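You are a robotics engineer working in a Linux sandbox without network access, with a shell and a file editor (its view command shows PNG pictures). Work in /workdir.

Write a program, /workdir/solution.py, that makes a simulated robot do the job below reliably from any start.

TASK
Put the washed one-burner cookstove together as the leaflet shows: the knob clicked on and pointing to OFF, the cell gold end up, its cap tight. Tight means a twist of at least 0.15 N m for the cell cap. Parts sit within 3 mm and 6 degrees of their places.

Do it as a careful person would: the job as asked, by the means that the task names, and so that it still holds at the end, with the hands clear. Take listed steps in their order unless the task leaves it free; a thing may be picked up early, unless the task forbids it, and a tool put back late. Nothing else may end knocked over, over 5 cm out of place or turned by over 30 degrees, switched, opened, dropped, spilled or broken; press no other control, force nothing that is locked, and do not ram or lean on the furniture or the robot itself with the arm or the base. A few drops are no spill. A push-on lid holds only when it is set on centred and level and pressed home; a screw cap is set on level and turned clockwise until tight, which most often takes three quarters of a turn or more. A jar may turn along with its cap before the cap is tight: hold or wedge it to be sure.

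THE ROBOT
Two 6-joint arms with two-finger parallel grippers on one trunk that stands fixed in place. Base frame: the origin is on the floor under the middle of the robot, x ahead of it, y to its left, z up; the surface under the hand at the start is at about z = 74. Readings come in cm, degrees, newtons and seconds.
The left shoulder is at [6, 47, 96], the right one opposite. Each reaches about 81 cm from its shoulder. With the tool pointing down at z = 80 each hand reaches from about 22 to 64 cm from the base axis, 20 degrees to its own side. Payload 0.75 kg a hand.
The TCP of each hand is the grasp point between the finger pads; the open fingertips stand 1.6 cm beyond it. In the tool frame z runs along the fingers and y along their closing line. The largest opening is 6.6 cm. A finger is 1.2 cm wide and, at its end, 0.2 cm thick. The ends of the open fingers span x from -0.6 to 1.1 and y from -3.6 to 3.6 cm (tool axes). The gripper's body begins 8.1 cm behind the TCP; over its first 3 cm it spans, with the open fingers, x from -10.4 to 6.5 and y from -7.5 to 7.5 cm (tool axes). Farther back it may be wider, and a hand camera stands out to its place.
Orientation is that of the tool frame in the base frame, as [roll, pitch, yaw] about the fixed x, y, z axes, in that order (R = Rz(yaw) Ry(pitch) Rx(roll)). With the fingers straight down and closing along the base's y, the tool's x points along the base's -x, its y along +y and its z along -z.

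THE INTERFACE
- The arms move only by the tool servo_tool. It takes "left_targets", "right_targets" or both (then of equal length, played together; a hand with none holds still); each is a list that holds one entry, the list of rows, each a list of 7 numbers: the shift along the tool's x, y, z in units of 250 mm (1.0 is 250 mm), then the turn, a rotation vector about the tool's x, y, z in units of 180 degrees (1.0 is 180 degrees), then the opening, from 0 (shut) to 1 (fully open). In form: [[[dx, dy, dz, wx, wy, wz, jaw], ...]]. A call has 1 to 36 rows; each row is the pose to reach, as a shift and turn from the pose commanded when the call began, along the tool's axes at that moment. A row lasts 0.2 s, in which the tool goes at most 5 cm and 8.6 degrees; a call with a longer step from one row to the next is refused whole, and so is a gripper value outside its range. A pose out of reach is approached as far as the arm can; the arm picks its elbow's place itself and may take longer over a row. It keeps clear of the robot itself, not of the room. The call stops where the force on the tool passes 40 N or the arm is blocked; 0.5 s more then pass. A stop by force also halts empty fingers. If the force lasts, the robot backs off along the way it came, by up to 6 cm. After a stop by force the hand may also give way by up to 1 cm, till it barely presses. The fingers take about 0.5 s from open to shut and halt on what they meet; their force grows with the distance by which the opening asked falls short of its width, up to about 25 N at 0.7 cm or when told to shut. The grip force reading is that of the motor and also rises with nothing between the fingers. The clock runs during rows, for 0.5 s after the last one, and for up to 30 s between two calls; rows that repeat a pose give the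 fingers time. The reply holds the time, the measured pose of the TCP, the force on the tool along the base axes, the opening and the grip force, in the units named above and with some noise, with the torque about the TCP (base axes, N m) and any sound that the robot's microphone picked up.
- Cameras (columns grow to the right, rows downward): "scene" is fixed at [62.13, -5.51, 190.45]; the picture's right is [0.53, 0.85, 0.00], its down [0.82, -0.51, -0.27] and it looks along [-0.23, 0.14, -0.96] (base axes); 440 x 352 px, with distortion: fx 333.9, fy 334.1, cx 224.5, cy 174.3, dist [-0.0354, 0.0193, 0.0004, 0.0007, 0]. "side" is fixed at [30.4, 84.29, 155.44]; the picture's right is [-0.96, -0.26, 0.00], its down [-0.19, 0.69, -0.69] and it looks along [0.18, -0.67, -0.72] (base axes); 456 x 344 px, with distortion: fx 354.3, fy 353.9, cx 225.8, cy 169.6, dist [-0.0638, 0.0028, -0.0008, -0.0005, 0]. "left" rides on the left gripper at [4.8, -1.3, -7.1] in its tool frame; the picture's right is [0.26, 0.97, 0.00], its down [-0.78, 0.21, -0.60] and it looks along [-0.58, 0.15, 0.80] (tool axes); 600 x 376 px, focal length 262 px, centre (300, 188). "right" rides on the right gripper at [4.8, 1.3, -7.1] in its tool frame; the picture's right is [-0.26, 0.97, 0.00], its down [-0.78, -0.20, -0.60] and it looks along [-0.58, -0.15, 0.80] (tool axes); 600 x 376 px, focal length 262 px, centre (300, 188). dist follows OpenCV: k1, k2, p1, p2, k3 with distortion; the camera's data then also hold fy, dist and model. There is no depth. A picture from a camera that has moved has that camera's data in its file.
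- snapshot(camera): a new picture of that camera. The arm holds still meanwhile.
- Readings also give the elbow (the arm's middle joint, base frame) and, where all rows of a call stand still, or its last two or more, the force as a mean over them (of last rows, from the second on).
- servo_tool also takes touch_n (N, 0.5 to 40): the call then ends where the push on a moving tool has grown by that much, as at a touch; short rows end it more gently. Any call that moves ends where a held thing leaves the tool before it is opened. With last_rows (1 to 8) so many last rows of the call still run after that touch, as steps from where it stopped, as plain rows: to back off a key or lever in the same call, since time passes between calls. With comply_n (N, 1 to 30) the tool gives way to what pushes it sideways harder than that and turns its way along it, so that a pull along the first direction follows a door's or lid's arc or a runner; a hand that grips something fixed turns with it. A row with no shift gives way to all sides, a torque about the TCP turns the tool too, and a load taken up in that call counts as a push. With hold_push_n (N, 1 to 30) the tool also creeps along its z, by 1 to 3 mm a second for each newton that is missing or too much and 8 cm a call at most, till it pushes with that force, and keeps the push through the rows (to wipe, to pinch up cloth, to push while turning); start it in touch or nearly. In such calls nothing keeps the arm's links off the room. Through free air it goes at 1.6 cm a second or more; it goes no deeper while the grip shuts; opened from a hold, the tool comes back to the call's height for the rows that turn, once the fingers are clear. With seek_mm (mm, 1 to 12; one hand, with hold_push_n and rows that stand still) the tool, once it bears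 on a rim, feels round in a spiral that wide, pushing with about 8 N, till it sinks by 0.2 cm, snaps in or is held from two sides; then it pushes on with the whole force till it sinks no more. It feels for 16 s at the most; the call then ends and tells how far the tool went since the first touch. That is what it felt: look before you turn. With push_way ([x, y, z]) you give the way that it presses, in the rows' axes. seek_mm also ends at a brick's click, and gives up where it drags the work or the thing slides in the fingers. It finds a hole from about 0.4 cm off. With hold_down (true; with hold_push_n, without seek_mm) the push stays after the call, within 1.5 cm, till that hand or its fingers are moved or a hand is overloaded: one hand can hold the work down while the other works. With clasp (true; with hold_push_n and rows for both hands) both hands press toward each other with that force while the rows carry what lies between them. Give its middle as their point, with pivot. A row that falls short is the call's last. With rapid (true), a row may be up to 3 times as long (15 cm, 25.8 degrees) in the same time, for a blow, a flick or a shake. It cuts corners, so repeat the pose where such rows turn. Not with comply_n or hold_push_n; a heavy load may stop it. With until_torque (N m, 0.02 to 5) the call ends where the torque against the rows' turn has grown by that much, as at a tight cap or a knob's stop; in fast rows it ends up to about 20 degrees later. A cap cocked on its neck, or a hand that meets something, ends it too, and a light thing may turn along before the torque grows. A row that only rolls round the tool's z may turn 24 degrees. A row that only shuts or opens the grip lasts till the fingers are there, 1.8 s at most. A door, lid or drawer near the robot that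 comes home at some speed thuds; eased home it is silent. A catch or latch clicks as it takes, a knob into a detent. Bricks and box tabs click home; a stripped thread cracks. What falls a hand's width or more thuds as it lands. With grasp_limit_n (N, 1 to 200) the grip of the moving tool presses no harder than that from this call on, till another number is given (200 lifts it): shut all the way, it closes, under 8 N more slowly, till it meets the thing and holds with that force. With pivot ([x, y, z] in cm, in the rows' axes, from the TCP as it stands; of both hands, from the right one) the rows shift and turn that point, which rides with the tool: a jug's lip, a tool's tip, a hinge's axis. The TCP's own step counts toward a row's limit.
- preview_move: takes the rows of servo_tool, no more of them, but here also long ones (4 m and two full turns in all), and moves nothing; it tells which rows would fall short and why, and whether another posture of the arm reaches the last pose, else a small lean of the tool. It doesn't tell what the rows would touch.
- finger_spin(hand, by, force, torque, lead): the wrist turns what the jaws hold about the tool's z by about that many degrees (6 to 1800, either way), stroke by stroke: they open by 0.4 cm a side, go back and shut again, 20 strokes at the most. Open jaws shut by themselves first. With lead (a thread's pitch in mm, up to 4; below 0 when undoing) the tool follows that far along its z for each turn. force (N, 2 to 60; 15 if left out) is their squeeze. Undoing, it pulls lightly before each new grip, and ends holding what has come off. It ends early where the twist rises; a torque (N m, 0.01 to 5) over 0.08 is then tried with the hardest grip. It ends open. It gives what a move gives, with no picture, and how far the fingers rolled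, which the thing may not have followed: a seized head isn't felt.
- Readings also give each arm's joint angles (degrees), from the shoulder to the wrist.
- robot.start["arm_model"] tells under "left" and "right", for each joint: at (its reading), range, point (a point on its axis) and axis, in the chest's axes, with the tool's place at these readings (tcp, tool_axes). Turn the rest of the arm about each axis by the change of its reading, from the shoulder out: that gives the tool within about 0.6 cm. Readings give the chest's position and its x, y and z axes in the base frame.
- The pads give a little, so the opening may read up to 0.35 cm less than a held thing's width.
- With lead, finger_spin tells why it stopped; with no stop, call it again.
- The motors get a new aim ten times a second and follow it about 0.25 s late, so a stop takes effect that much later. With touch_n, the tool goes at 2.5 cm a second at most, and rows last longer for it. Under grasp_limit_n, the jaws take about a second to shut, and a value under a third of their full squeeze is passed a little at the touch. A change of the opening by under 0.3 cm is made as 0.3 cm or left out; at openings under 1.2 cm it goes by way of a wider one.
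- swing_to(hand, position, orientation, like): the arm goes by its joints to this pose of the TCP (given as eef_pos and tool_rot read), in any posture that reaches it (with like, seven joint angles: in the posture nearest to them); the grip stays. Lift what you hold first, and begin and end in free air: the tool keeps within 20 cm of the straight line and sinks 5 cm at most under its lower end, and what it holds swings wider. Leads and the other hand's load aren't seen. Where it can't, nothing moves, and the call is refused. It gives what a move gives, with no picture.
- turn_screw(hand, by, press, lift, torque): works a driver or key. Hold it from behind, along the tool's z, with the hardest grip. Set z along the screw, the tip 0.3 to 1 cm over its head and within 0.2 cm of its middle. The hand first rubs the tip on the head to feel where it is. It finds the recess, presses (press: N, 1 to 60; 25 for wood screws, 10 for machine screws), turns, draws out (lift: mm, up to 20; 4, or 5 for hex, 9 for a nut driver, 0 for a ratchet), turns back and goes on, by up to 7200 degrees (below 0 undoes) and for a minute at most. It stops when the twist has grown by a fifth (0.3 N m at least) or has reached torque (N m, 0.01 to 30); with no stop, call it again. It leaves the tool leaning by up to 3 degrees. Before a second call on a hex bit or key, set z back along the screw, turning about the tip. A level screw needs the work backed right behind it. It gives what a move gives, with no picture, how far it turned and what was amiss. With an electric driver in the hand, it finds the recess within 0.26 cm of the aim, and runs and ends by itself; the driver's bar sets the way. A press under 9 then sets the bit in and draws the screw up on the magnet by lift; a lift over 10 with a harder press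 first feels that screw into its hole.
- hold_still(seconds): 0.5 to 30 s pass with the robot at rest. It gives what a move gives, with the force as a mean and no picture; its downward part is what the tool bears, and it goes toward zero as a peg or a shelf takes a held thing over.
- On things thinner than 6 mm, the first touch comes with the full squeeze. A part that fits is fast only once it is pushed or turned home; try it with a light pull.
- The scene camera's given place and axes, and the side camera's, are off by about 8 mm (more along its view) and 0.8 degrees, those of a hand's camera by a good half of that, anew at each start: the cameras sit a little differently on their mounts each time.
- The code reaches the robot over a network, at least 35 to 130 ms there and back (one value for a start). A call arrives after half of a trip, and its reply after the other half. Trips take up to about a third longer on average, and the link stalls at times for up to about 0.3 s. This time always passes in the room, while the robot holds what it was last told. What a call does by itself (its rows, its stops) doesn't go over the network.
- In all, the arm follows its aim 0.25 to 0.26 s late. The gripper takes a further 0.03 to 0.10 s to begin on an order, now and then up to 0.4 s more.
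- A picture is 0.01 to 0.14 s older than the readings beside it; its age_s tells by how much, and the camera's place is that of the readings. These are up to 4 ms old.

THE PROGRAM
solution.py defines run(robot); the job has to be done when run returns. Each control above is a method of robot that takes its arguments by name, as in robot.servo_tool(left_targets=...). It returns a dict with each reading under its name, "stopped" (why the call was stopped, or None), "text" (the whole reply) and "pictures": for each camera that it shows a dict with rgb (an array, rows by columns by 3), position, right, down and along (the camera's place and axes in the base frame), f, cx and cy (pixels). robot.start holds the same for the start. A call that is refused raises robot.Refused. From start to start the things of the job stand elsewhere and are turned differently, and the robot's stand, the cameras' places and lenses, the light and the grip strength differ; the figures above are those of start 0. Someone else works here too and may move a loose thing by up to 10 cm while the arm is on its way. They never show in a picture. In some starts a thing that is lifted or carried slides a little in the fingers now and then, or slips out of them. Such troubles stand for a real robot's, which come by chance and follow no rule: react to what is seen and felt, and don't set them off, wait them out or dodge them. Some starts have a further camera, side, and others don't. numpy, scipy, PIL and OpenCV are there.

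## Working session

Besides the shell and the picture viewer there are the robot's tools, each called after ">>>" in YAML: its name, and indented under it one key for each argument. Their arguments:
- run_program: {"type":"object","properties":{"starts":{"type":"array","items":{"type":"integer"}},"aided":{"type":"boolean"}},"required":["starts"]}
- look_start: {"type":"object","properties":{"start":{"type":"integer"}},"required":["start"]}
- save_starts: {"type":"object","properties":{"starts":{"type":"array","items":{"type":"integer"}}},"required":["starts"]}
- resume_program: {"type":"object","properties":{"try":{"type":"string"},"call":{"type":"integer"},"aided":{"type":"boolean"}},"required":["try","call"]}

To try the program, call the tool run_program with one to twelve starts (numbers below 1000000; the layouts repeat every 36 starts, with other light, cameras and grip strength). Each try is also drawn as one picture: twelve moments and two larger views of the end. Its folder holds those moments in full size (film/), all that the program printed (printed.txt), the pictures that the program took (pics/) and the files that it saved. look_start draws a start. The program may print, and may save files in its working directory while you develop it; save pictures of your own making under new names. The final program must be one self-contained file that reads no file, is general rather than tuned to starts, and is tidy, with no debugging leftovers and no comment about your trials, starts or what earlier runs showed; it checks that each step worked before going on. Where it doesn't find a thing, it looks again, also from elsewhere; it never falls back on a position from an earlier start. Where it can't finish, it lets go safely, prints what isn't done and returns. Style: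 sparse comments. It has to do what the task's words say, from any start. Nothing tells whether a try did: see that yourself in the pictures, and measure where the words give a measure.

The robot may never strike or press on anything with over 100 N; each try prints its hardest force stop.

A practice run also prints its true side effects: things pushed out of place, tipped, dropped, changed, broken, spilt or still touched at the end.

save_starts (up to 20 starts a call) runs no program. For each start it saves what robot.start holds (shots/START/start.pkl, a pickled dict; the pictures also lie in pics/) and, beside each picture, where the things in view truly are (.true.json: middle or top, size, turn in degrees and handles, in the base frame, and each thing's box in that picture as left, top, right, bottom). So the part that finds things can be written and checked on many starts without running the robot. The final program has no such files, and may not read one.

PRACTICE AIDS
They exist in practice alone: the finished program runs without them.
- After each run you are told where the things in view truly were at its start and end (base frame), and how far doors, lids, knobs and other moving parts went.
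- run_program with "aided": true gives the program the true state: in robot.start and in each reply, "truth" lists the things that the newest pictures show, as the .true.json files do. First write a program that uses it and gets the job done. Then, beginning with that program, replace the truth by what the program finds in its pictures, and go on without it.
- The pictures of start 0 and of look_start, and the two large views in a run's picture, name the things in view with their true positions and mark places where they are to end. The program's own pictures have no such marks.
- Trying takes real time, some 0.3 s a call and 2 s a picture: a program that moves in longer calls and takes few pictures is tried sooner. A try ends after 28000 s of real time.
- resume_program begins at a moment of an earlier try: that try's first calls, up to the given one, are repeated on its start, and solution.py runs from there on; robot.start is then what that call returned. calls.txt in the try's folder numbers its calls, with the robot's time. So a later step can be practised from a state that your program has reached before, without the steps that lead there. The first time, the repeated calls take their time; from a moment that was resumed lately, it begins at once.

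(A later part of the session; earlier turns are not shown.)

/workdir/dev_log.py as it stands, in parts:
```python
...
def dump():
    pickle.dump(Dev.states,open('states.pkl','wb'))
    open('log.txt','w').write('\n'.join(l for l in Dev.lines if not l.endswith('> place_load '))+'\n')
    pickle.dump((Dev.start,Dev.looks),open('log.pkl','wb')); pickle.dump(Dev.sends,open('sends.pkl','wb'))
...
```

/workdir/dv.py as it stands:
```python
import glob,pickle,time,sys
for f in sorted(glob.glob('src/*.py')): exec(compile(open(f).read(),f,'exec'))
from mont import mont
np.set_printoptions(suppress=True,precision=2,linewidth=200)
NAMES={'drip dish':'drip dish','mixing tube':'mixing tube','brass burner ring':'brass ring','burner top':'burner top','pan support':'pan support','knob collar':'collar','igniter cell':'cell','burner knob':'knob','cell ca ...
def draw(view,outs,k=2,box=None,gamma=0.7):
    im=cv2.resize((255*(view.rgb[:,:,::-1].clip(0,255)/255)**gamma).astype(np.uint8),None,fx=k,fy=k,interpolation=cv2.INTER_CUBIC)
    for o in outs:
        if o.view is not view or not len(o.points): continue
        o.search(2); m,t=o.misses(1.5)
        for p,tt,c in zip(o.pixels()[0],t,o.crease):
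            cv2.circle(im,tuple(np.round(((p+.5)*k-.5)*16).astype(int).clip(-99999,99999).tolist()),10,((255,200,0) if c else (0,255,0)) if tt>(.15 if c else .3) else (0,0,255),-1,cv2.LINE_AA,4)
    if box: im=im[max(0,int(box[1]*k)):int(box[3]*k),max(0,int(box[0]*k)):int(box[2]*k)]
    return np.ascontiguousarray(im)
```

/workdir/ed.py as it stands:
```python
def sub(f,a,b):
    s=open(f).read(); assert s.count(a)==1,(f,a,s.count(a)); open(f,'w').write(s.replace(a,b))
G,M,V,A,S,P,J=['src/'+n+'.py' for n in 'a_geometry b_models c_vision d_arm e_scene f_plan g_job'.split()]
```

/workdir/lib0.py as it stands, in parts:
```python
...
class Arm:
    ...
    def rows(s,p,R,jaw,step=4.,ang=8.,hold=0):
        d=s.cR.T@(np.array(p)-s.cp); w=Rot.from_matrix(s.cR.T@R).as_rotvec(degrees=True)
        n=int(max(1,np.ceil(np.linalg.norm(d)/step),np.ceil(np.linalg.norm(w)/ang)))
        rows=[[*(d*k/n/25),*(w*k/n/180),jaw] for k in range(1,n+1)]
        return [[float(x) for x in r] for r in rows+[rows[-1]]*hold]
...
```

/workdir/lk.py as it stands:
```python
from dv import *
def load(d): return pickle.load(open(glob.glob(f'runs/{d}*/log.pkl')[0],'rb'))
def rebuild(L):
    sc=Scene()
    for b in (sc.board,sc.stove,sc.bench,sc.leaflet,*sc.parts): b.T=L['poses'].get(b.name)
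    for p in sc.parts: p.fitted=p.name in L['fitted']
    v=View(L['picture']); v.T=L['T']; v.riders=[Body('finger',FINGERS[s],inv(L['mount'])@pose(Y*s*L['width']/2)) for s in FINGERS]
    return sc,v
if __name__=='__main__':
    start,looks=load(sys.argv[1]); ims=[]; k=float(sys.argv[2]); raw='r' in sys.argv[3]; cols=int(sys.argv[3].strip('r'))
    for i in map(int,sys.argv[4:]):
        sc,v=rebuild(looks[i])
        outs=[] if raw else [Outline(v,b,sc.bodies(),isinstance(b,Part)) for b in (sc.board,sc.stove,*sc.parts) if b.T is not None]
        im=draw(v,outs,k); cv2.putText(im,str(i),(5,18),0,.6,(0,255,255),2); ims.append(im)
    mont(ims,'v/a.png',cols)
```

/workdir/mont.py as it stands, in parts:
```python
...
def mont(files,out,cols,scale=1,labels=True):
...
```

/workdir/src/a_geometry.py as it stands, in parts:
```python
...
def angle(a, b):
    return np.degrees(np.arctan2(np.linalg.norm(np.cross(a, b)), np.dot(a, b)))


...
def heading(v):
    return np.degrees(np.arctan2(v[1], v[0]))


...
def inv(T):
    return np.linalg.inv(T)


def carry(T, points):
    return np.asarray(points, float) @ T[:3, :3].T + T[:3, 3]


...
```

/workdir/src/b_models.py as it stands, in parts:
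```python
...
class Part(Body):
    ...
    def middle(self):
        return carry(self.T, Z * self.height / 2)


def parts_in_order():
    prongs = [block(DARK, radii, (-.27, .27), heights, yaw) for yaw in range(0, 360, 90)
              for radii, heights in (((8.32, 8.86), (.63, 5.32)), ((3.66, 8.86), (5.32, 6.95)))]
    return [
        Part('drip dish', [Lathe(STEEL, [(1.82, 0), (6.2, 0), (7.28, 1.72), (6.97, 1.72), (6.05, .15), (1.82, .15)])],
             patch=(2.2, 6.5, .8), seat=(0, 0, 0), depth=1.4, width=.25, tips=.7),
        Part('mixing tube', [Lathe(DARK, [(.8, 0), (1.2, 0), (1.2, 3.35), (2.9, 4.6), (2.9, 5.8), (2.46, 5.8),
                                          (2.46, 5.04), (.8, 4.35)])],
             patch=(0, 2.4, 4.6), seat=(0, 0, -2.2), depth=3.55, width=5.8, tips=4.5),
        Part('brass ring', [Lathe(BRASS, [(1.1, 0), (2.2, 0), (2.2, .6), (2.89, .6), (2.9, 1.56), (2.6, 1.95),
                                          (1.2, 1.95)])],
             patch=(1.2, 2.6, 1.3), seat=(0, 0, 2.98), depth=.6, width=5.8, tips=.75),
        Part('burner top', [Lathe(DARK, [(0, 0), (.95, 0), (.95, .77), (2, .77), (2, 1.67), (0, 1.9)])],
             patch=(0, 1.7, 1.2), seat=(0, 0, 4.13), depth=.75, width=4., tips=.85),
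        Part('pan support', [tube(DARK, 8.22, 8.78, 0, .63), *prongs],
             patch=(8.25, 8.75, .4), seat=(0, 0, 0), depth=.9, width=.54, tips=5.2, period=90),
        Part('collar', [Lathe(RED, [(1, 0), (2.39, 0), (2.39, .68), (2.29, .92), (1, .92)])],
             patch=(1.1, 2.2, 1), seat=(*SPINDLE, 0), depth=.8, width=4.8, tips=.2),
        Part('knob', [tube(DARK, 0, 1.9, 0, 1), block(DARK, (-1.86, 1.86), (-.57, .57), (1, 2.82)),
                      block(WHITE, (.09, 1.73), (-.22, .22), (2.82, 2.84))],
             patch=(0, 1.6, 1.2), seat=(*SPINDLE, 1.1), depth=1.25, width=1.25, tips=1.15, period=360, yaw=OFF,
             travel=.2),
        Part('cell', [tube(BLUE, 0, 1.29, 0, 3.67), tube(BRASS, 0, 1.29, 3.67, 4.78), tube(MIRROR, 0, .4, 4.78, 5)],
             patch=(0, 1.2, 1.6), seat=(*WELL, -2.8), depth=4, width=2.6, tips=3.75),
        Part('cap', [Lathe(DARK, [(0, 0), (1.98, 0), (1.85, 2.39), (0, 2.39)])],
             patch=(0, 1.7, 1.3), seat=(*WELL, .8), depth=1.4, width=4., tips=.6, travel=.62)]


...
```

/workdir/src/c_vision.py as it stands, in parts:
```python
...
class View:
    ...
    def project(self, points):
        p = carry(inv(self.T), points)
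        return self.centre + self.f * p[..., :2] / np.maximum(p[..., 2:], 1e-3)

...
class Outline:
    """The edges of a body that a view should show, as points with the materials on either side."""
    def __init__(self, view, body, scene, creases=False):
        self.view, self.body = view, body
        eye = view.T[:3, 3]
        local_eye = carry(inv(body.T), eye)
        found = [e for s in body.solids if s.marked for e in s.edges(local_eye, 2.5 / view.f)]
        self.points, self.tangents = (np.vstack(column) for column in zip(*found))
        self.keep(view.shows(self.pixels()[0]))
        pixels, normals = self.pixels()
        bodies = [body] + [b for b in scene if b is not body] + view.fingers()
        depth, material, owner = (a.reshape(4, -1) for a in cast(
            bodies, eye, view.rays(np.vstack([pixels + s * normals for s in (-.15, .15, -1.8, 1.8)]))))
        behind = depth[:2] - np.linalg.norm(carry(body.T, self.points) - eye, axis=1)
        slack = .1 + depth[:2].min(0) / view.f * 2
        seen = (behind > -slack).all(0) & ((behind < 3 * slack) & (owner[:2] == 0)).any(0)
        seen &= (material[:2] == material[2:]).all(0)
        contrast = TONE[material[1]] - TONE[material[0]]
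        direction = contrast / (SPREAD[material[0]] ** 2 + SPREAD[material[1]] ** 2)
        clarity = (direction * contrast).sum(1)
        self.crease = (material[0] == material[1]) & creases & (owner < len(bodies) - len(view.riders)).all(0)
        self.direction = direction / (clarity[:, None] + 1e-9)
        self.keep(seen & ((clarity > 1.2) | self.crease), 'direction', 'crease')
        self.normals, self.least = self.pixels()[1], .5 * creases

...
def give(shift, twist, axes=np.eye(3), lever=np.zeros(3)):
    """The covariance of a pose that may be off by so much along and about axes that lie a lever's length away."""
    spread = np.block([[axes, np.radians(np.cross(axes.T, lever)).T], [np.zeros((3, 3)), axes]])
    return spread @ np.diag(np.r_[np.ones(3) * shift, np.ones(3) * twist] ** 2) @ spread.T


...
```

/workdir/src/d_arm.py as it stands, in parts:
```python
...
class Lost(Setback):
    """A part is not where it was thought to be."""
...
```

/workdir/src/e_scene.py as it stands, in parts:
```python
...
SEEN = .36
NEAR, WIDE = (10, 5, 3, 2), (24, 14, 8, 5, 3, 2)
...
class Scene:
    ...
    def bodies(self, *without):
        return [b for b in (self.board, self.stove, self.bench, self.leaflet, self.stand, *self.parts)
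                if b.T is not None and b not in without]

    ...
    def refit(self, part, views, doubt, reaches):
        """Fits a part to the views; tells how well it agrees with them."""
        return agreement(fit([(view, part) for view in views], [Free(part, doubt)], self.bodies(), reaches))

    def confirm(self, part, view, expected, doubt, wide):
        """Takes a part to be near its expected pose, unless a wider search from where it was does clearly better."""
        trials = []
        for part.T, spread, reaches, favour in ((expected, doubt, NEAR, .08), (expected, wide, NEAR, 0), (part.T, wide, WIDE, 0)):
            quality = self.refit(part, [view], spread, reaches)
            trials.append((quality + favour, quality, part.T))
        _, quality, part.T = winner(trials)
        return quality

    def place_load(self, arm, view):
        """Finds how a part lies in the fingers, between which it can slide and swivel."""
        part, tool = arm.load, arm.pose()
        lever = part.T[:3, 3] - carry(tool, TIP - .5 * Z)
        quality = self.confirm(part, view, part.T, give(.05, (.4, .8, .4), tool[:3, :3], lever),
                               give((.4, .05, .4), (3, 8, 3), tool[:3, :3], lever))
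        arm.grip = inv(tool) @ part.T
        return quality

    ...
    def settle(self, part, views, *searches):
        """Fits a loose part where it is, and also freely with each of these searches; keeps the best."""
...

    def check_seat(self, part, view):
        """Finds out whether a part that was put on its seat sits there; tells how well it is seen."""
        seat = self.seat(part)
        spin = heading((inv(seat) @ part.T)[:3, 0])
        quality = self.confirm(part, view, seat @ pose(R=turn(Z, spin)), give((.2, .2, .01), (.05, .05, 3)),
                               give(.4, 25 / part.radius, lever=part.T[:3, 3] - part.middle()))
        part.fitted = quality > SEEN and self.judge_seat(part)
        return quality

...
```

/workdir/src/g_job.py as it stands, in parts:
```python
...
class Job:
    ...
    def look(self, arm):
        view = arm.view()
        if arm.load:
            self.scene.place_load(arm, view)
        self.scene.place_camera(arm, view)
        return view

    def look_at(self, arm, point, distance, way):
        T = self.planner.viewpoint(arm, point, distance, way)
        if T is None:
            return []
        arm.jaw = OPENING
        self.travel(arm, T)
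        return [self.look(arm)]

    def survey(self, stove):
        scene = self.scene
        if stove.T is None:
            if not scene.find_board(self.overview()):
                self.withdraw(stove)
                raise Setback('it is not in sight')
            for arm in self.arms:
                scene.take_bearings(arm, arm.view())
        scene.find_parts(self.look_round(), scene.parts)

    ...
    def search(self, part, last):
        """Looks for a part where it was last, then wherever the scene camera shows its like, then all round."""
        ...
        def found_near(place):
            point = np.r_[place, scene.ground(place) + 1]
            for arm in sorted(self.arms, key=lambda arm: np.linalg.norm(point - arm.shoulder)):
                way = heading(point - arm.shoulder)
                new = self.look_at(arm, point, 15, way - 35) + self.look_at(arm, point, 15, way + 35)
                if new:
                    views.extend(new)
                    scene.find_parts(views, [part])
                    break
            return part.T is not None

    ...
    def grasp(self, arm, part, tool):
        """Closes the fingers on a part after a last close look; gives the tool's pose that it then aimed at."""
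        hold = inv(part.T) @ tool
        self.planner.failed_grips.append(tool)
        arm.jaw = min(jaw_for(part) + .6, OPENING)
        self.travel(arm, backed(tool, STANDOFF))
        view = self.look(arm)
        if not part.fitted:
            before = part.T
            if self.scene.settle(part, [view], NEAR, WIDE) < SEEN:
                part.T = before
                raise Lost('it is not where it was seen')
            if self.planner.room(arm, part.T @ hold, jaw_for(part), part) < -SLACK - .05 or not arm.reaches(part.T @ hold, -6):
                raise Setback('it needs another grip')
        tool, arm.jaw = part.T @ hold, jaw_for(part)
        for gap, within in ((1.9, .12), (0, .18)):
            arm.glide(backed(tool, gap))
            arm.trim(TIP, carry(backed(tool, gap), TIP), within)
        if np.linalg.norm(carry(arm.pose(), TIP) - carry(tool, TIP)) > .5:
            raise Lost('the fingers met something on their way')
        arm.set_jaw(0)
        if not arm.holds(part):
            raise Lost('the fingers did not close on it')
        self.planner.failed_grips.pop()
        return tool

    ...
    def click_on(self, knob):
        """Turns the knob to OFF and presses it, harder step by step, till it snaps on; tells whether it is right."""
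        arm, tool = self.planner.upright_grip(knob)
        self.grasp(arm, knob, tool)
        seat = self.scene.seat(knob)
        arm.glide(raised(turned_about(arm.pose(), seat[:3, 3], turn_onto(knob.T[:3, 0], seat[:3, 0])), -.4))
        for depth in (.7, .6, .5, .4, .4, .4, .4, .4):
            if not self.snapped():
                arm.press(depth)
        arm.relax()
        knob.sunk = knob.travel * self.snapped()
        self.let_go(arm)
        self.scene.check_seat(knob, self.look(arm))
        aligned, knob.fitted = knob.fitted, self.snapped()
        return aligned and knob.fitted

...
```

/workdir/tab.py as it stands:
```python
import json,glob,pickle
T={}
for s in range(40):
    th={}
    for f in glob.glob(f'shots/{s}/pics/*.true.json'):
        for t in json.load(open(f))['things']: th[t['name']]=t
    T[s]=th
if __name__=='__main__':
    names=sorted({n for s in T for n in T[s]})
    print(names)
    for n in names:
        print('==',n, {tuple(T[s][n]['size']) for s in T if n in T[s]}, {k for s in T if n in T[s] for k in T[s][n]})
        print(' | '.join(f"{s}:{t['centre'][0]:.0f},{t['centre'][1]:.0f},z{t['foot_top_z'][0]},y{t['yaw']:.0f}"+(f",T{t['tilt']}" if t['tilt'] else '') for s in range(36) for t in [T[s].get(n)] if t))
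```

View /workdir/v/a.png

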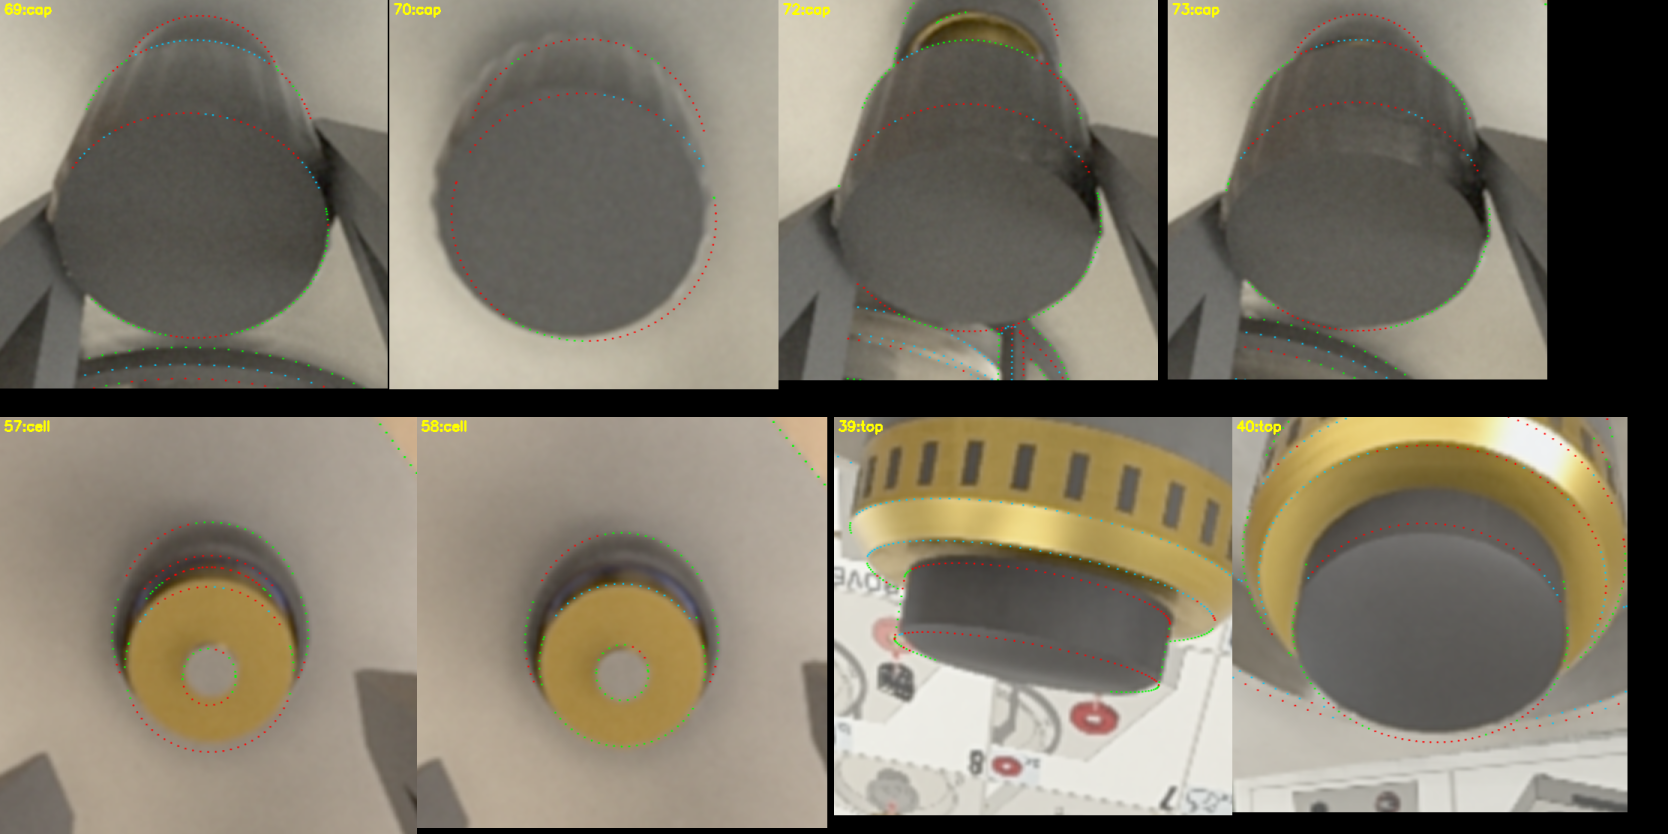

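```bash
cd /workdir && cat pf.py; cat > cp.py <<'E'
from lk import *
import re,os
cv2.setNumThreads(1)
name=sys.argv[1]
def gather():
    out=[]
    for d in sorted(glob.glob('runs/03[023]*')):
        if d.endswith('030_start111'): continue
        start,looks=pickle.load(open(d+'/log.pkl','rb')); i=None
        for l in open(d+'/log.txt'):
            if m:=re.search(r'look #(\d+)',l):
                i=int(m[1])
                if looks[i]['load']==name: out.append(('held',d[5:],i,looks[i]))
            if re.search(rf'check_seat.* {name} seat',l): out.append(('seat',d[5:],i,looks[i]))
            if re.search(rf'settle.* {name} seat',l): out.append(('loose',d[5:],i,looks[i]))
    return out
f=f'/tmp/cp_{name}.pkl'
if not os.path.exists(f): pickle.dump(gather(),open(f,'wb'))
data=pickle.load(open(f,'rb'))
def test(prof):
    res={}
    for kind,d,i,L in data:
        sc,v=rebuild(L); p=[p for p in sc.parts if p.name==name][0]; e=L['truth'].get(name)
        if not e or e['call']!=L['call']: continue
        if prof: p.solids=eval(prof)
        T0=p.T; lever=p.T[:3,3]-p.middle()
        if kind=='loose': q=sc.settle(p,[v],NEAR,WIDE)
        elif kind=='seat': q=sc.refit(p,[v],give(.4,25/p.radius,lever=lever),NEAR)
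        else: q=sc.refit(p,[v],give((.4,.05,.4),(3,8,3),(L['T']@inv(L['mount']))[:3,:3],lever),NEAR)
        res.setdefault(kind,[]).append((q,abs(angle(p.T[:3,2],Z)-e['tilt']),p.middle()[2]-e['centre'][2]))
    return prof+'\n  '+' | '.join(f'{k} n{len(r)} q {r[:,0].mean():.2f} min {r[:,0].min():.2f} tilt {np.percentile(r[:,1],(50,90,100)).round(1)} dz {np.percentile(r[:,2],(0,50,100))}' for k,r in ((k,np.array(r)) for k,r in res.items()))
from multiprocessing import Pool
for r in Pool(2).imap(test,['']+sys.argv[2:]): print(r,flush=True)
E
OMP_NUM_THREADS=1 python3 cp.py cap "[Lathe(DARK,[(0,0),(1.98,0),(1.98,2.1),(1.87,2.39),(0,2.39)])]" "[Lathe(DARK,[(0,0),(1.98,0),(1.9,2.4),(0,2.4)])]" "[Lathe(DARK,[(0,0),(1.93,0),(1.93,2.4),(0,2.4)])]" "[Lathe(DARK,[(0,0),(1.9,0),(1.9,2.4),(0,2.4)])]" "[Lathe(DARK,[(0,0),(1.9,0),(2,.3),(2,2.1),(1.9,2.4),(0,2.4)])]"
```

```text
from lk import *
import re
cv2.setNumThreads(1)
def cases(name,runs):
    out=[]
    for d in runs:
        L=open(d+'/log.txt').read().split('\n'); ids=[]
        for a,b in zip(L,L[1:]):
            m=re.search(r'(settle|check_seat) ([\d.]+) (fitted \w+ )?'+name,b)
            if m and float(m[2])>.33 and '#' in a: ids.append((int(re.search(r'#(\d+)',a)[1]),m[1]))
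        looks=pickle.load(open(d+'/log.pkl','rb'))[1]
        out+=[(looks[i],k,d[5:]+f':{i}') for i,k in ids]
    return out
def score(name,solids,C,verbose=False):
    qs=[]
    for L,k,tag in C:
        sc,v=rebuild(L); p=[p for p in sc.parts if p.name==name][0]; p.solids=solids; p.corners=np.vstack([s.corners for s in solids])
        if k=='settle': q=sc.set_down(p,[v],(8,5,3,2))
        else: p.T=sc.seat(p); q=sc.refit(p,[v],give((.2,.2,.01),(.05,.05,3)),NEAR)
        qs.append(q)
    if verbose: print(np.round(qs,2))
    return np.mean(qs)
if __name__=='__main__':
    name=sys.argv[1]; C=cases(name,sorted(glob.glob('runs/029*')+glob.glob('runs/025_start[129]*')))
    if name=='cap': f=lambda x:[Lathe(DARK,[(0,0),(x[0],0),(x[1],x[2]),(0,x[2])])]; x=np.array([2.0,1.88,2.36])
    else: f=lambda x:[Lathe(RED,[(x[0],0),(x[1],0),(x[1],x[2]),(x[3],x[4]),(x[0],x[4])])]; x=np.array([1.02,2.39,.65,2.2,.92])
    print('old',score(name,[p for p in parts_in_order() if p.name==name][0].solids,C,True)); s=score(name,f(x),C)
    for step in (.06,.06,.03):
        for i in range(len(x)):
            for sg in (1,-1):
                y=x.copy(); y[i]+=sg*step; t=score(name,f(y),C)
                if t>s: x,s=y,t; break
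        print(x,s,flush=True)
    score(name,f(x),C,True)

  loose n31 q 0.64 min 0.50 tilt [ 0.   0.8 11.6] dz [-0.06  0.    0.41] | held n93 q 0.67 min 0.46 tilt [ 0.5  5.  13.6] dz [-0.14  0.02  0.42] | seat n31 q 0.65 min 0.57 tilt [ 6.2 10.2 11.3] dz [0.02 0.18 0.34]
[Lathe(DARK,[(0,0),(1.98,0),(1.98,2.1),(1.87,2.39),(0,2.39)])]
  loose n31 q 0.61 min 0.41 tilt [0.  0.8 6.2] dz [-0.12 -0.01  0.19] | held n93 q 0.66 min 0.45 tilt [0.7 1.7 7. ] dz [-0.18 -0.03  0.3 ] | seat n31 q 0.61 min 0.36 tilt [ 1.   6.3 11.5] dz [-0.26 -0.1   0.07]
[Lathe(DARK,[(0,0),(1.98,0),(1.9,2.4),(0,2.4)])]
  loose n31 q 0.58 min 0.42 tilt [ 0.   6.5 13.8] dz [-0.14 -0.01  0.45] | held n93 q 0.66 min 0.43 tilt [ 3.4  5.4 10.6] dz [-0.22 -0.05  0.27] | seat n31 q 0.65 min 0.58 tilt [ 5.5 10.1 11.2] dz [-0.15 -0.05  0.09]
[Lathe(DARK,[(0,0),(1.93,0),(1.93,2.4),(0,2.4)])]
  loose n31 q 0.57 min 0.37 tilt [0.  3.5 8.1] dz [-0.14 -0.01  0.47] | held n93 q 0.64 min 0.45 tilt [ 2.2  4.6 10.3] dz [-0.21 -0.06  0.26] | seat n31 q 0.62 min 0.37 tilt [ 5.1  9.3 13.5] dz [-0.24 -0.1  -0.01]
[Lathe(DARK,[(0,0),(1.9,0),(1.9,2.4),(0,2.4)])]
  loose n31 q 0.61 min 0.48 tilt [ 0.   2.8 11.1] dz [-0.09  0.    0.34] | held n93 q 0.64 min 0.46 tilt [2.2 4.6 9.5] dz [-0.11  0.03  0.38] | seat n31 q 0.66 min 0.60 tilt [ 5.   9.  15.2] dz [-0.15  0.    0.12]
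[Lathe(DARK,[(0,0),(1.9,0),(2,.3),(2,2.1),(1.9,2.4),(0,2.4)])]
  loose n31 q 0.56 min 0.39 tilt [0.  2.3 7.7] dz [-0.12 -0.01  0.61] | held n93 q 0.61 min 0.43 tilt [ 2.2  4.8 14.4] dz [-0.22 -0.04  0.23] | seat n31 q 0.54 min 0.27 tilt [2.3 4.1 6. ] dz [-0.37 -0.08  0.11]
```

```bash
cd /workdir && cat > cz.py <<'E'
from lk import *
data=pickle.load(open('/tmp/cp_cap.pkl','rb')); rows=[]
for kind,d,i,L in data:
    sc,v=rebuild(L); p=sc.parts[-1]
    g=cv2.cvtColor(np.ascontiguousarray(L['picture']['rgb']),cv2.COLOR_RGB2GRAY).astype(float)
    rows.append((angle(v.T[:3,3]-p.middle(),p.T[:3,2]),np.percentile(np.abs(np.diff(g)),99.8),kind,d,i,sc,v,p))
ims=[]
for kind in ('loose','held','seat'):
    rs=sorted([r for r in rows if r[2]==kind],key=lambda r:-r[0]-r[1]/2); seen=set(); rs=[r for r in rs if not(r[3] in seen or seen.add(r[3]))]
    for a,sh,kind,d,i,sc,v,p in rs[:2]:
        c=v.project(p.middle()); r=v.f*2.8/carry(inv(v.T),p.middle())[2]
        im=draw(v,[Outline(v,p,sc.bodies(),True)],round(260/r),list(np.r_[c-r,c+r]),.9); im=cv2.convertScaleAbs(im,alpha=1.5,beta=-20); cv2.putText(im,f'{d} {i} {kind}',(5,18),0,.6,(0,255,255),2); ims.append(im)
mont(ims,'v/a.png',3)
E
python3 cz.py
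```

```text
(no output)
```

View /workdir/v/a.png

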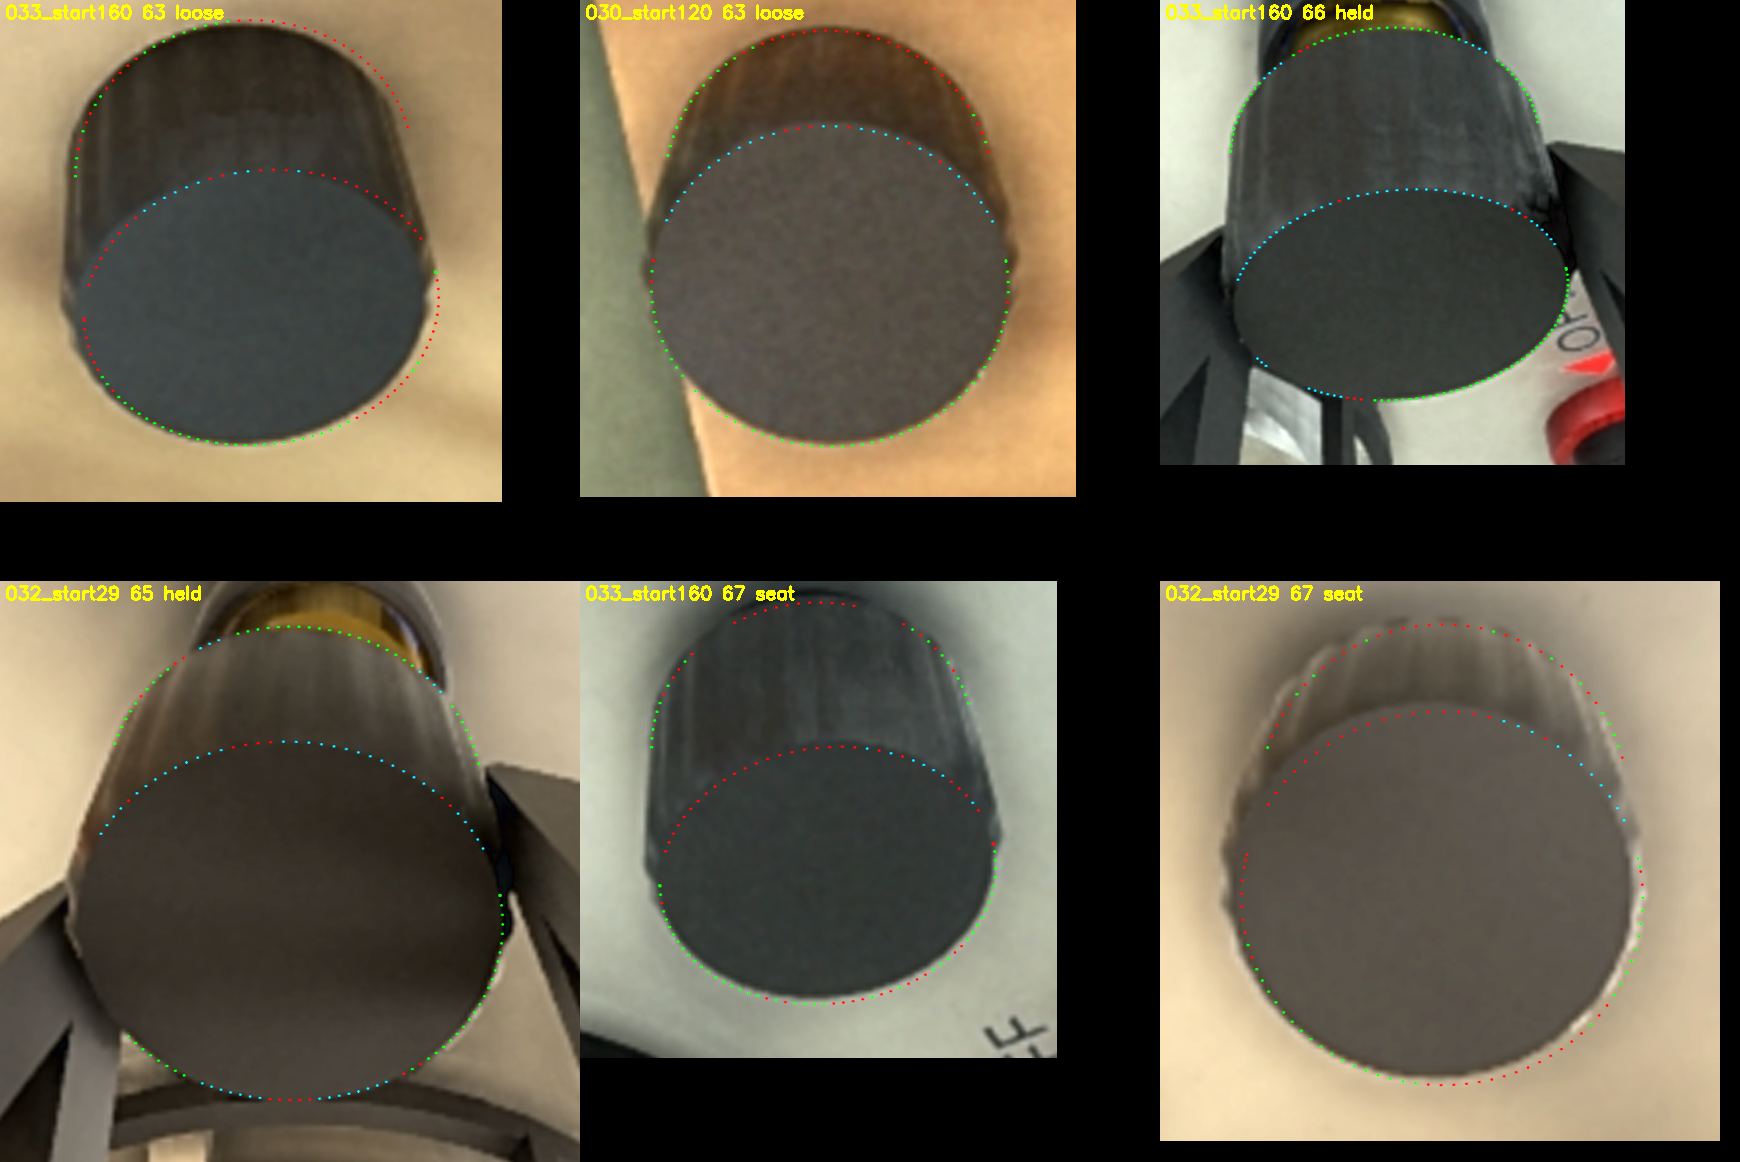

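```bash
cd /workdir && export OMP_NUM_THREADS=1; for n in "drip dish" "mixing tube" "brass ring" "burner top" "pan support" collar knob cell; do echo $n $(python3 cp.py "$n"); done | sed -E 's/ +/ /g'
python3 - <<'E'
from ed import *
sub(V,"""        seen = (behind > -slack).all(0) & ((behind < 3 * slack) & (owner[:2] == 0)).any(0)
        seen &= (material[:2] == material[2:]).all(0)
""","""        clear, own = behind > -slack, (abs(behind) < 3 * slack) & (owner[:2] == 0)
        seen = clear.any(0) & own.any(0) & (clear | own).all(0) & (material[:2] == material[2:]).all(0)
""")
E
echo; for n in "drip dish" "mixing tube" "brass ring" "burner top" "pan support" collar knob cell; do echo $n $(python3 cp.py "$n"); done | sed -E 's/ +/ /g'
python3 cp.py cap "[Lathe(DARK,[(0,0),(1.98,0),(1.98,2.1),(1.87,2.39),(0,2.39)])]" "[Lathe(DARK,[(0,0),(1.97,0),(1.97,2.05),(1.85,2.39),(0,2.39)])]" "[Lathe(DARK,[(0,0),(1.88,0),(1.97,.15),(1.97,2.1),(1.85,2.39),(0,2.39)])]" "[Lathe(DARK,[(0,0),(1.95,0),(1.95,2.15),(1.84,2.39),(0,2.39)])]" "[Lathe(DARK,[(0,0),(1.96,0),(1.96,2),(1.84,2.39),(0,2.39)])]" | sed -E 's/ +/ /g'
```

```text
drip dish loose n36 q 0.73 min 0.15 tilt [0. 0.2 0.5] dz [0.06 0.09 0.24] | held n131 q 0.80 min 0.24 tilt [0.4 0.9 3.9] dz [-0.5 -0.07 1.69] | seat n32 q 0.78 min 0.58 tilt [0.4 1.4 4.2] dz [-0.13 0.01 0.22]
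mixing tube loose n33 q 0.78 min 0.64 tilt [0. 0. 0.] dz [-0.01 0.01 0.05] | held n95 q 0.71 min 0.53 tilt [0.3 0.6 1.5] dz [-0.18 -0.01 0.12] | seat n31 q 0.56 min 0.26 tilt [0.3 7.1 8.5] dz [-0.36 -0.01 0.14]
brass ring loose n33 q 0.73 min 0.12 tilt [0. 0.7 1. ] dz [-0.03 0. 0.37] | held n94 q 0.79 min 0.62 tilt [0.3 0.6 1. ] dz [-0.22 0.03 0.39] | seat n31 q 0.81 min 0.70 tilt [0.2 0.4 0.5] dz [-0.01 0.05 0.1 ]
burner top loose n33 q 0.71 min 0.56 tilt [ 0.1 0.9 47.7] dz [-0.51 0.05 0.08] | held n98 q 0.80 min 0.44 tilt [ 0.6 1.4 17.4] dz [-0.05 0.02 0.4 ] | seat n32 q 0.82 min 0.47 tilt [0.4 1.3 4.7] dz [0. 0.05 0.35]
pan support loose n32 q 0.81 min 0.72 tilt [0.1 0.1 0.1] dz [-0. 0.02 0.08] | held n126 q 0.74 min 0.54 tilt [0.3 0.6 1.1] dz [-0.07 0.03 0.15] | seat n31 q 0.79 min 0.64 tilt [0.2 0.4 0.5] dz [-0.07 -0.03 0.01]
collar loose n31 q 0.77 min 0.69 tilt [0. 0. 0.] dz [0.01 0.03 0.04] | held n94 q 0.73 min 0.46 tilt [0.3 0.7 3.6] dz [-0.38 0.01 0.1 ] | seat n31 q 0.82 min 0.24 tilt [0.3 0.7 7.6] dz [-0.03 0.05 0.73]
knob loose n49 q 0.82 min 0.68 tilt [0. 0. 0.8] dz [-0. 0.02 0.05] | held n118 q 0.78 min 0.54 tilt [0.6 1.4 8.5] dz [-0.17 -0.05 0.16] | seat n60 q 0.82 min 0.71 tilt [0.3 0.7 1.7] dz [-0.15 -0. 0.06]
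cell loose n33 q 0.72 min 0.07 tilt [0. 0. 3.7] dz [-0.02 0.01 0.32] | held n94 q 0.78 min 0.68 tilt [0.4 0.8 1.1] dz [-0.04 0.05 0.14] | seat n31 q 0.75 min 0.57 tilt [1.2 1.9 6.1] dz [-0.01 0.2 0.53]

drip dish loose n36 q 0.73 min 0.15 tilt [0. 0.4 0.5] dz [0.06 0.09 0.28] | held n131 q 0.80 min 0.24 tilt [0.4 0.9 3.7] dz [-0.5 -0.07 1.69] | seat n32 q 0.77 min 0.54 tilt [0.5 1.4 5. ] dz [-0.13 0. 0.22]
mixing tube loose n33 q 0.78 min 0.64 tilt [0. 0. 0.] dz [-0.01 0.01 0.03] | held n95 q 0.71 min 0.54 tilt [0.4 0.6 1.5] dz [-0.18 -0.01 0.12] | seat n31 q 0.57 min 0.25 tilt [0.2 5.5 9.4] dz [-0.28 -0. 0.12]
brass ring loose n33 q 0.72 min 0.12 tilt [0. 0.7 1.8] dz [-0.03 0. 0.19] | held n94 q 0.77 min 0.60 tilt [0.3 0.6 1. ] dz [-0.22 0.03 0.4 ] | seat n31 q 0.81 min 0.72 tilt [0.2 0.4 0.5] dz [-0. 0.05 0.1 ]
burner top loose n33 q 0.71 min 0.56 tilt [ 0.1 1.4 47.7] dz [-0.51 0.05 0.08] | held n98 q 0.80 min 0.48 tilt [ 0.6 1.5 17.9] dz [-0.2 0.02 0.4 ] | seat n32 q 0.83 min 0.47 tilt [0.4 0.9 3.9] dz [0.01 0.05 0.34]
pan support loose n32 q 0.82 min 0.72 tilt [0.1 0.1 0.1] dz [-0. 0.02 0.08] | held n126 q 0.74 min 0.53 tilt [0.3 0.6 1.2] dz [-0.07 0.03 0.15] | seat n31 q 0.79 min 0.64 tilt [0.2 0.4 0.6] dz [-0.07 -0.03 0.01]
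collar loose n31 q 0.77 min 0.68 tilt [0. 0. 0.] dz [0.01 0.03 0.04] | held n94 q 0.73 min 0.46 tilt [0.3 0.7 3.5] dz [-0.38 0. 0.1 ] | seat n31 q 0.82 min 0.26 tilt [0.3 0.7 7.6] dz [-0.02 0.05 0.73]
knob loose n49 q 0.82 min 0.68 tilt [0. 0. 0.7] dz [-0. 0.02 0.05] | held n118 q 0.78 min 0.55 tilt [0.6 1.3 7.2] dz [-0.17 -0.05 0.17] | seat n60 q 0.82 min 0.70 tilt [0.3 0.7 1.6] dz [-0.16 -0.01 0.06]
cell loose n33 q 0.70 min 0.07 tilt [0. 0. 2.6] dz [-0.02 0.01 0.27] | held n94 q 0.75 min 0.65 tilt [0.4 0.8 1.2] dz [-0.04 0.05 0.14] | seat n31 q 0.72 min 0.56 tilt [1.6 2.7 6.3] dz [0.04 0.21 0.54]

 loose n31 q 0.61 min 0.47 tilt [0. 0.8 9.6] dz [-0.06 0. 0.48] | held n93 q 0.67 min 0.46 tilt [ 5.1 7.9 13.5] dz [-0.1 0.09 0.5 ] | seat n31 q 0.64 min 0.56 tilt [ 7.6 10.7 13.5] dz [0.04 0.22 0.32]
[Lathe(DARK,[(0,0),(1.98,0),(1.98,2.1),(1.87,2.39),(0,2.39)])]
 loose n31 q 0.61 min 0.44 tilt [0. 0.5 5.1] dz [-0.1 -0.01 0.33] | held n93 q 0.67 min 0.51 tilt [0.6 1.6 7. ] dz [-0.18 -0.03 0.3 ] | seat n31 q 0.62 min 0.36 tilt [ 0.9 5.5 11.5] dz [-0.21 -0.09 0.07]
[Lathe(DARK,[(0,0),(1.97,0),(1.97,2.05),(1.85,2.39),(0,2.39)])]
 loose n31 q 0.64 min 0.48 tilt [0. 0.6 5.6] dz [-0.04 0. 0.33] | held n93 q 0.67 min 0.51 tilt [0.4 2. 6.6] dz [-0.12 0.02 0.37] | seat n31 q 0.64 min 0.54 tilt [0.7 5.5 9.3] dz [-0.14 -0.02 0.07]
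[Lathe(DARK,[(0,0),(1.88,0),(1.97,.15),(1.97,2.1),(1.85,2.39),(0,2.39)])]
 loose n31 q 0.62 min 0.39 tilt [0. 1.1 6.1] dz [-0.03 0. 0.36] | held n93 q 0.66 min 0.49 tilt [0.9 2.2 6.7] dz [-0.08 0.05 0.39] | seat n31 q 0.61 min 0.44 tilt [ 1.1 5.7 11. ] dz [-0.14 -0.01 0.23]
[Lathe(DARK,[(0,0),(1.95,0),(1.95,2.15),(1.84,2.39),(0,2.39)])]
 loose n31 q 0.62 min 0.47 tilt [0. 2.1 5. ] dz [-0.04 0.01 0.32] | held n93 q 0.67 min 0.51 tilt [0.5 1.1 7.3] dz [-0.08 0.07 0.42] | seat n31 q 0.63 min 0.50 tilt [ 0.8 7.1 10.6] dz [-0.12 0.02 0.14]
[Lathe(DARK,[(0,0),(1.96,0),(1.96,2),(1.84,2.39),(0,2.39)])]
 loose n31 q 0.63 min 0.48 tilt [0. 1.3 6. ] dz [-0.04 0.01 0.2 ] | held n93 q 0.67 min 0.51 tilt [0.5 2.5 6.4] dz [-0.09 0.06 0.41] | seat n31 q 0.65 min 0.58 tilt [ 0.6 5.4 10.8] dz [-0.06 0.02 0.15]
```

```bash
cd /workdir && export OMP_NUM_THREADS=1; python3 - <<'E'
from ed import *
sub(M,"[(0, 0), (1.98, 0), (1.85, 2.39), (0, 2.39)]","[(0, 0), (1.96, 0), (1.96, 2.05), (1.845, 2.39), (0, 2.39)]")
E
c(){ echo "[tube(BLUE,0,$1,0,$2),tube(BRASS,0,$3,$2,$4),tube(MIRROR,0,$5,$4,$6)]"; }
python3 cp.py cell $(c 1.3 3.67 1.31 4.8 .42 5) $(c 1.29 3.67 1.3 4.85 .42 5) $(c 1.3 3.7 1.31 4.85 .44 5) $(c 1.29 3.7 1.32 4.85 .42 5) $(c 1.29 3.7 1.3 4.88 .44 5) | sed -E 's/ +/ /g'
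```

```text
 loose n33 q 0.70 min 0.07 tilt [0. 0. 2.6] dz [-0.02 0.01 0.27] | held n94 q 0.75 min 0.65 tilt [0.4 0.8 1.2] dz [-0.04 0.05 0.14] | seat n31 q 0.72 min 0.56 tilt [1.6 2.7 6.3] dz [0.04 0.21 0.54]
[tube(BLUE,0,1.3,0,3.67),tube(BRASS,0,1.31,3.67,4.8),tube(MIRROR,0,.42,4.8,5)]
 loose n33 q 0.68 min 0.08 tilt [0. 0. 1.2] dz [-0.04 -0. 0.3 ] | held n94 q 0.73 min 0.63 tilt [0.4 0.6 0.9] dz [-0.2 -0.08 0.03] | seat n31 q 0.66 min 0.52 tilt [1.3 2.5 6.4] dz [-0.04 0.2 0.52]
[tube(BLUE,0,1.29,0,3.67),tube(BRASS,0,1.3,3.67,4.85),tube(MIRROR,0,.42,4.85,5)]
 loose n33 q 0.67 min 0.07 tilt [0. 0. 4.3] dz [-0.04 -0.01 0.42] | held n94 q 0.71 min 0.62 tilt [0.4 0.7 1.1] dz [-0.21 -0.09 0.04] | seat n31 q 0.67 min 0.50 tilt [1.2 2.6 6.5] dz [-0.12 0.21 0.58]
[tube(BLUE,0,1.3,0,3.7),tube(BRASS,0,1.31,3.7,4.85),tube(MIRROR,0,.44,4.85,5)]
 loose n33 q 0.63 min 0.07 tilt [0. 0. 1.2] dz [-0.03 -0. 0.25] | held n94 q 0.70 min 0.61 tilt [0.4 0.7 1.9] dz [-0.3 -0.14 0.03] | seat n31 q 0.60 min 0.43 tilt [1.7 2.5 5.9] dz [-0.16 0.21 0.53]
[tube(BLUE,0,1.29,0,3.7),tube(BRASS,0,1.32,3.7,4.85),tube(MIRROR,0,.42,4.85,5)]
 loose n33 q 0.62 min 0.07 tilt [0. 0. 2.6] dz [-0.29 -0. 0.48] | held n94 q 0.72 min 0.62 tilt [0.3 0.8 1.2] dz [-0.34 -0.17 0.03] | seat n31 q 0.60 min 0.46 tilt [1.6 2.7 5.6] dz [-0.14 0.24 0.47]
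[tube(BLUE,0,1.29,0,3.7),tube(BRASS,0,1.3,3.7,4.88),tube(MIRROR,0,.44,4.88,5)]
 loose n33 q 0.64 min 0.07 tilt [0. 0. 1.6] dz [-0.04 -0. 0.27] | held n94 q 0.69 min 0.59 tilt [0.4 0.7 1.3] dz [-0.26 -0.13 0.04] | seat n31 q 0.62 min 0.48 tilt [1.6 2.2 6.4] dz [-0.12 0.19 0.53]
```

```bash
cd /workdir && python3 - <<'E'
from ed import *
sub(S,"def confirm(self, part, view, expected, doubt, wide):","def confirm(self, part, views, expected, doubt, wide):")
sub(S,"quality = self.refit(part, [view], spread, reaches)","quality = self.refit(part, views, spread, reaches)")
sub(S,"self.confirm(part, view, part.T, give(.05","self.confirm(part, [view], part.T, give(.05")
sub(S,"def check_seat(self, part, view):","def check_seat(self, part, views):")
sub(S,"self.confirm(part, view, seat @","self.confirm(part, views, seat @")
sub(J,'''        view = self.look(arm)
        if (scene.check_seat(part, view) if target is seat else scene.settle(part, [view], NEAR, WIDE)) < SEEN:
            raise Lost('it did not stay where it was put')
''','''        if (self.inspect(arm, part) if target is seat else scene.settle(part, [self.look(arm)], NEAR, WIDE)) < SEEN:
            raise Lost('it did not stay where it was put')

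    def inspect(self, arm, part):
        """Looks whether a part sits on its seat, in doubt from two more sides; tells how well it is seen."""
        views = [self.look(arm)]
        quality = self.scene.check_seat(part, views)
        if not part.fitted:
            quality = self.scene.check_seat(part, views + self.look_twice(arm, part.middle(), 6 + part.radius))
        return quality
''')
sub(J,"        self.scene.check_seat(knob, self.look(arm))\n","        self.inspect(arm, knob)\n")
sub(J,'''    def survey(self, stove):''','''    def look_twice(self, arm, point, distance):
        way = heading(point - arm.shoulder)
        return self.look_at(arm, point, distance, way - 35) + self.look_at(arm, point, distance, way + 35)

    def survey(self, stove):''')
sub(J,'''                way = heading(point - arm.shoulder)
                new = self.look_at(arm, point, 15, way - 35) + self.look_at(arm, point, 15, way + 35)
''','''                new = self.look_twice(arm, point, 15)
''')
E
OMP_NUM_THREADS=1 python3 sv.py 032 033 030_start123 030_start115
```

```text
032_start111 dish 89/50 tube 73/29 ring 83/19  top 73/54 port 91/18 llar 89/ 0 knob 93/39 cell 88/22 cap 75/68 16s
032_start123 dish 82/ 0 tube 84/31 ring 82/20  top 77/50 port 90/20 llar 79/ 0 knob 83/35 cell 74/24 cap 66/67 27s
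032_start29  dish 94/24 tube 81/34 ring 84/ 0  top 92/64 port 87/28 llar 88/ 0 knob 80/42 cell 84/27 cap 86/75 16s
032_start30  dish 82/41 tube 83/32 ring 85/ 0  top 88/63 port 90/ 0 llar 81/ 0 knob 86/47 cell 68/25 cap 68/74 13s
032_start31  dish 89/47 tube 86/35 ring 89/27  top 93/55 port 92/13 llar 84/ 0 knob 78/44 cell 76/24 cap 73/77 16s
032_start32  dish 91/45 tube 92/33 ring 89/ 0  top 96/61 port 92/40 llar 89/ 0 knob 89/48 cell 89/25 cap 76/77 16s
032_start34  dish 81/38 tube 96/35 ring 88/31  top 86/68 port 95/22 llar 86/ 0 knob 75/53 cell 68/24 cap 69/66 18s
032_start35  dish 87/50 tube 85/25 ring 84/ 0  top 82/64 port 87/27 llar 85/ 0 knob 80/34 cell 71/22 cap 77/57 14s
032_start99  dish 87/56 tube 93/30 ring 84/ 0  top 74/56 port 94/17 llar 90/ 0 knob 82/36 cell 76/26 cap 72/70 16s
033_start146 dish 90/ 0 tube 86/32 ring 75/ 0  top 67/62 port 83/18 llar 85/ 0 knob 86/32 cell 69/21 cap 70/65 24s
033_start149 dish 89/50 tube 85/28 ring 76/ 0  top 78/60 port 83/31 llar 91/ 0 knob 88/40 cell 70/26 cap 81/60 18s
033_start152 dish 83/42 tube 57/39 ring 73/ 0  top 63/56WRONG port 73/14 llar 89/ 0 knob 73/39 cell 76/25 cap 77/51 40s
033_start154 dish 88/ 0 tube 78/29 ring 80/ 0  top 67/69 port 87/17 llar 85/ 0 knob 76/37 cell 72/27 cap 79/63 20s
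033_start156 dish 79/38 tube 85/33 ring 89/ 0  top 83/53 port 96/22 llar 79/ 0 knob 73/40 cell 69/29 cap 64/67 21s
033_start158 dish 80/38 tube 53/50 ring 86/ 0  top 74/65 port 90/20 llar 86/ 0 knob 59/52 cell 57/59WRONG cap 63/52 72s
033_start160 dish 88/51 tube 82/26 ring 73/18  top 77/63 port 84/32 llar 88/ 0 knob 89/48 cell 71/24 cap 72/66 16s
033_start161 dish 95/43 tube 84/32 ring 67/22  top 74/72 port 84/29 llar 91/ 0 knob 94/37 cell 78/28 cap 75/73 20s
033_start162 dish 84/22 tube 87/28 ring 80/ 0  top 85/68 port 85/24 llar 86/ 0 knob 90/41 cell 63/47 cap 67/78 24s
033_start165 dish 92/ 3 tube 73/27 ring 79/ 0  top 73/62 port 83/22 llar 87/ 0 knob 74/34 cell 77/41 cap 70/52 22s
033_start167 dish 87/24 tube 76/32 ring 84/ 0  top 82/55 port 90/16 llar 87/ 0 knob 75/46 cell 77/24 cap 71/64 16s
033_start172 dish 89/42 tube 66/34 ring 74/ 0  top 64/56 port 81/18 llar 86/ 0 knob 87/37 cell 81/34 cap 67/59 39s
030_start123 dish 83/ 0 tube 84/28 ring 82/20  top 78/50 port 90/31 llar 79/ 0 knob 82/33 cell 72/19 cap 65/66 25s
030_start115 dish 85/48 tube 89/31 ring 82/ 0  top 67/61 port 89/15 llar 80/ 0 knob 73/36 cell 76/26 cap 64/60 28s
```

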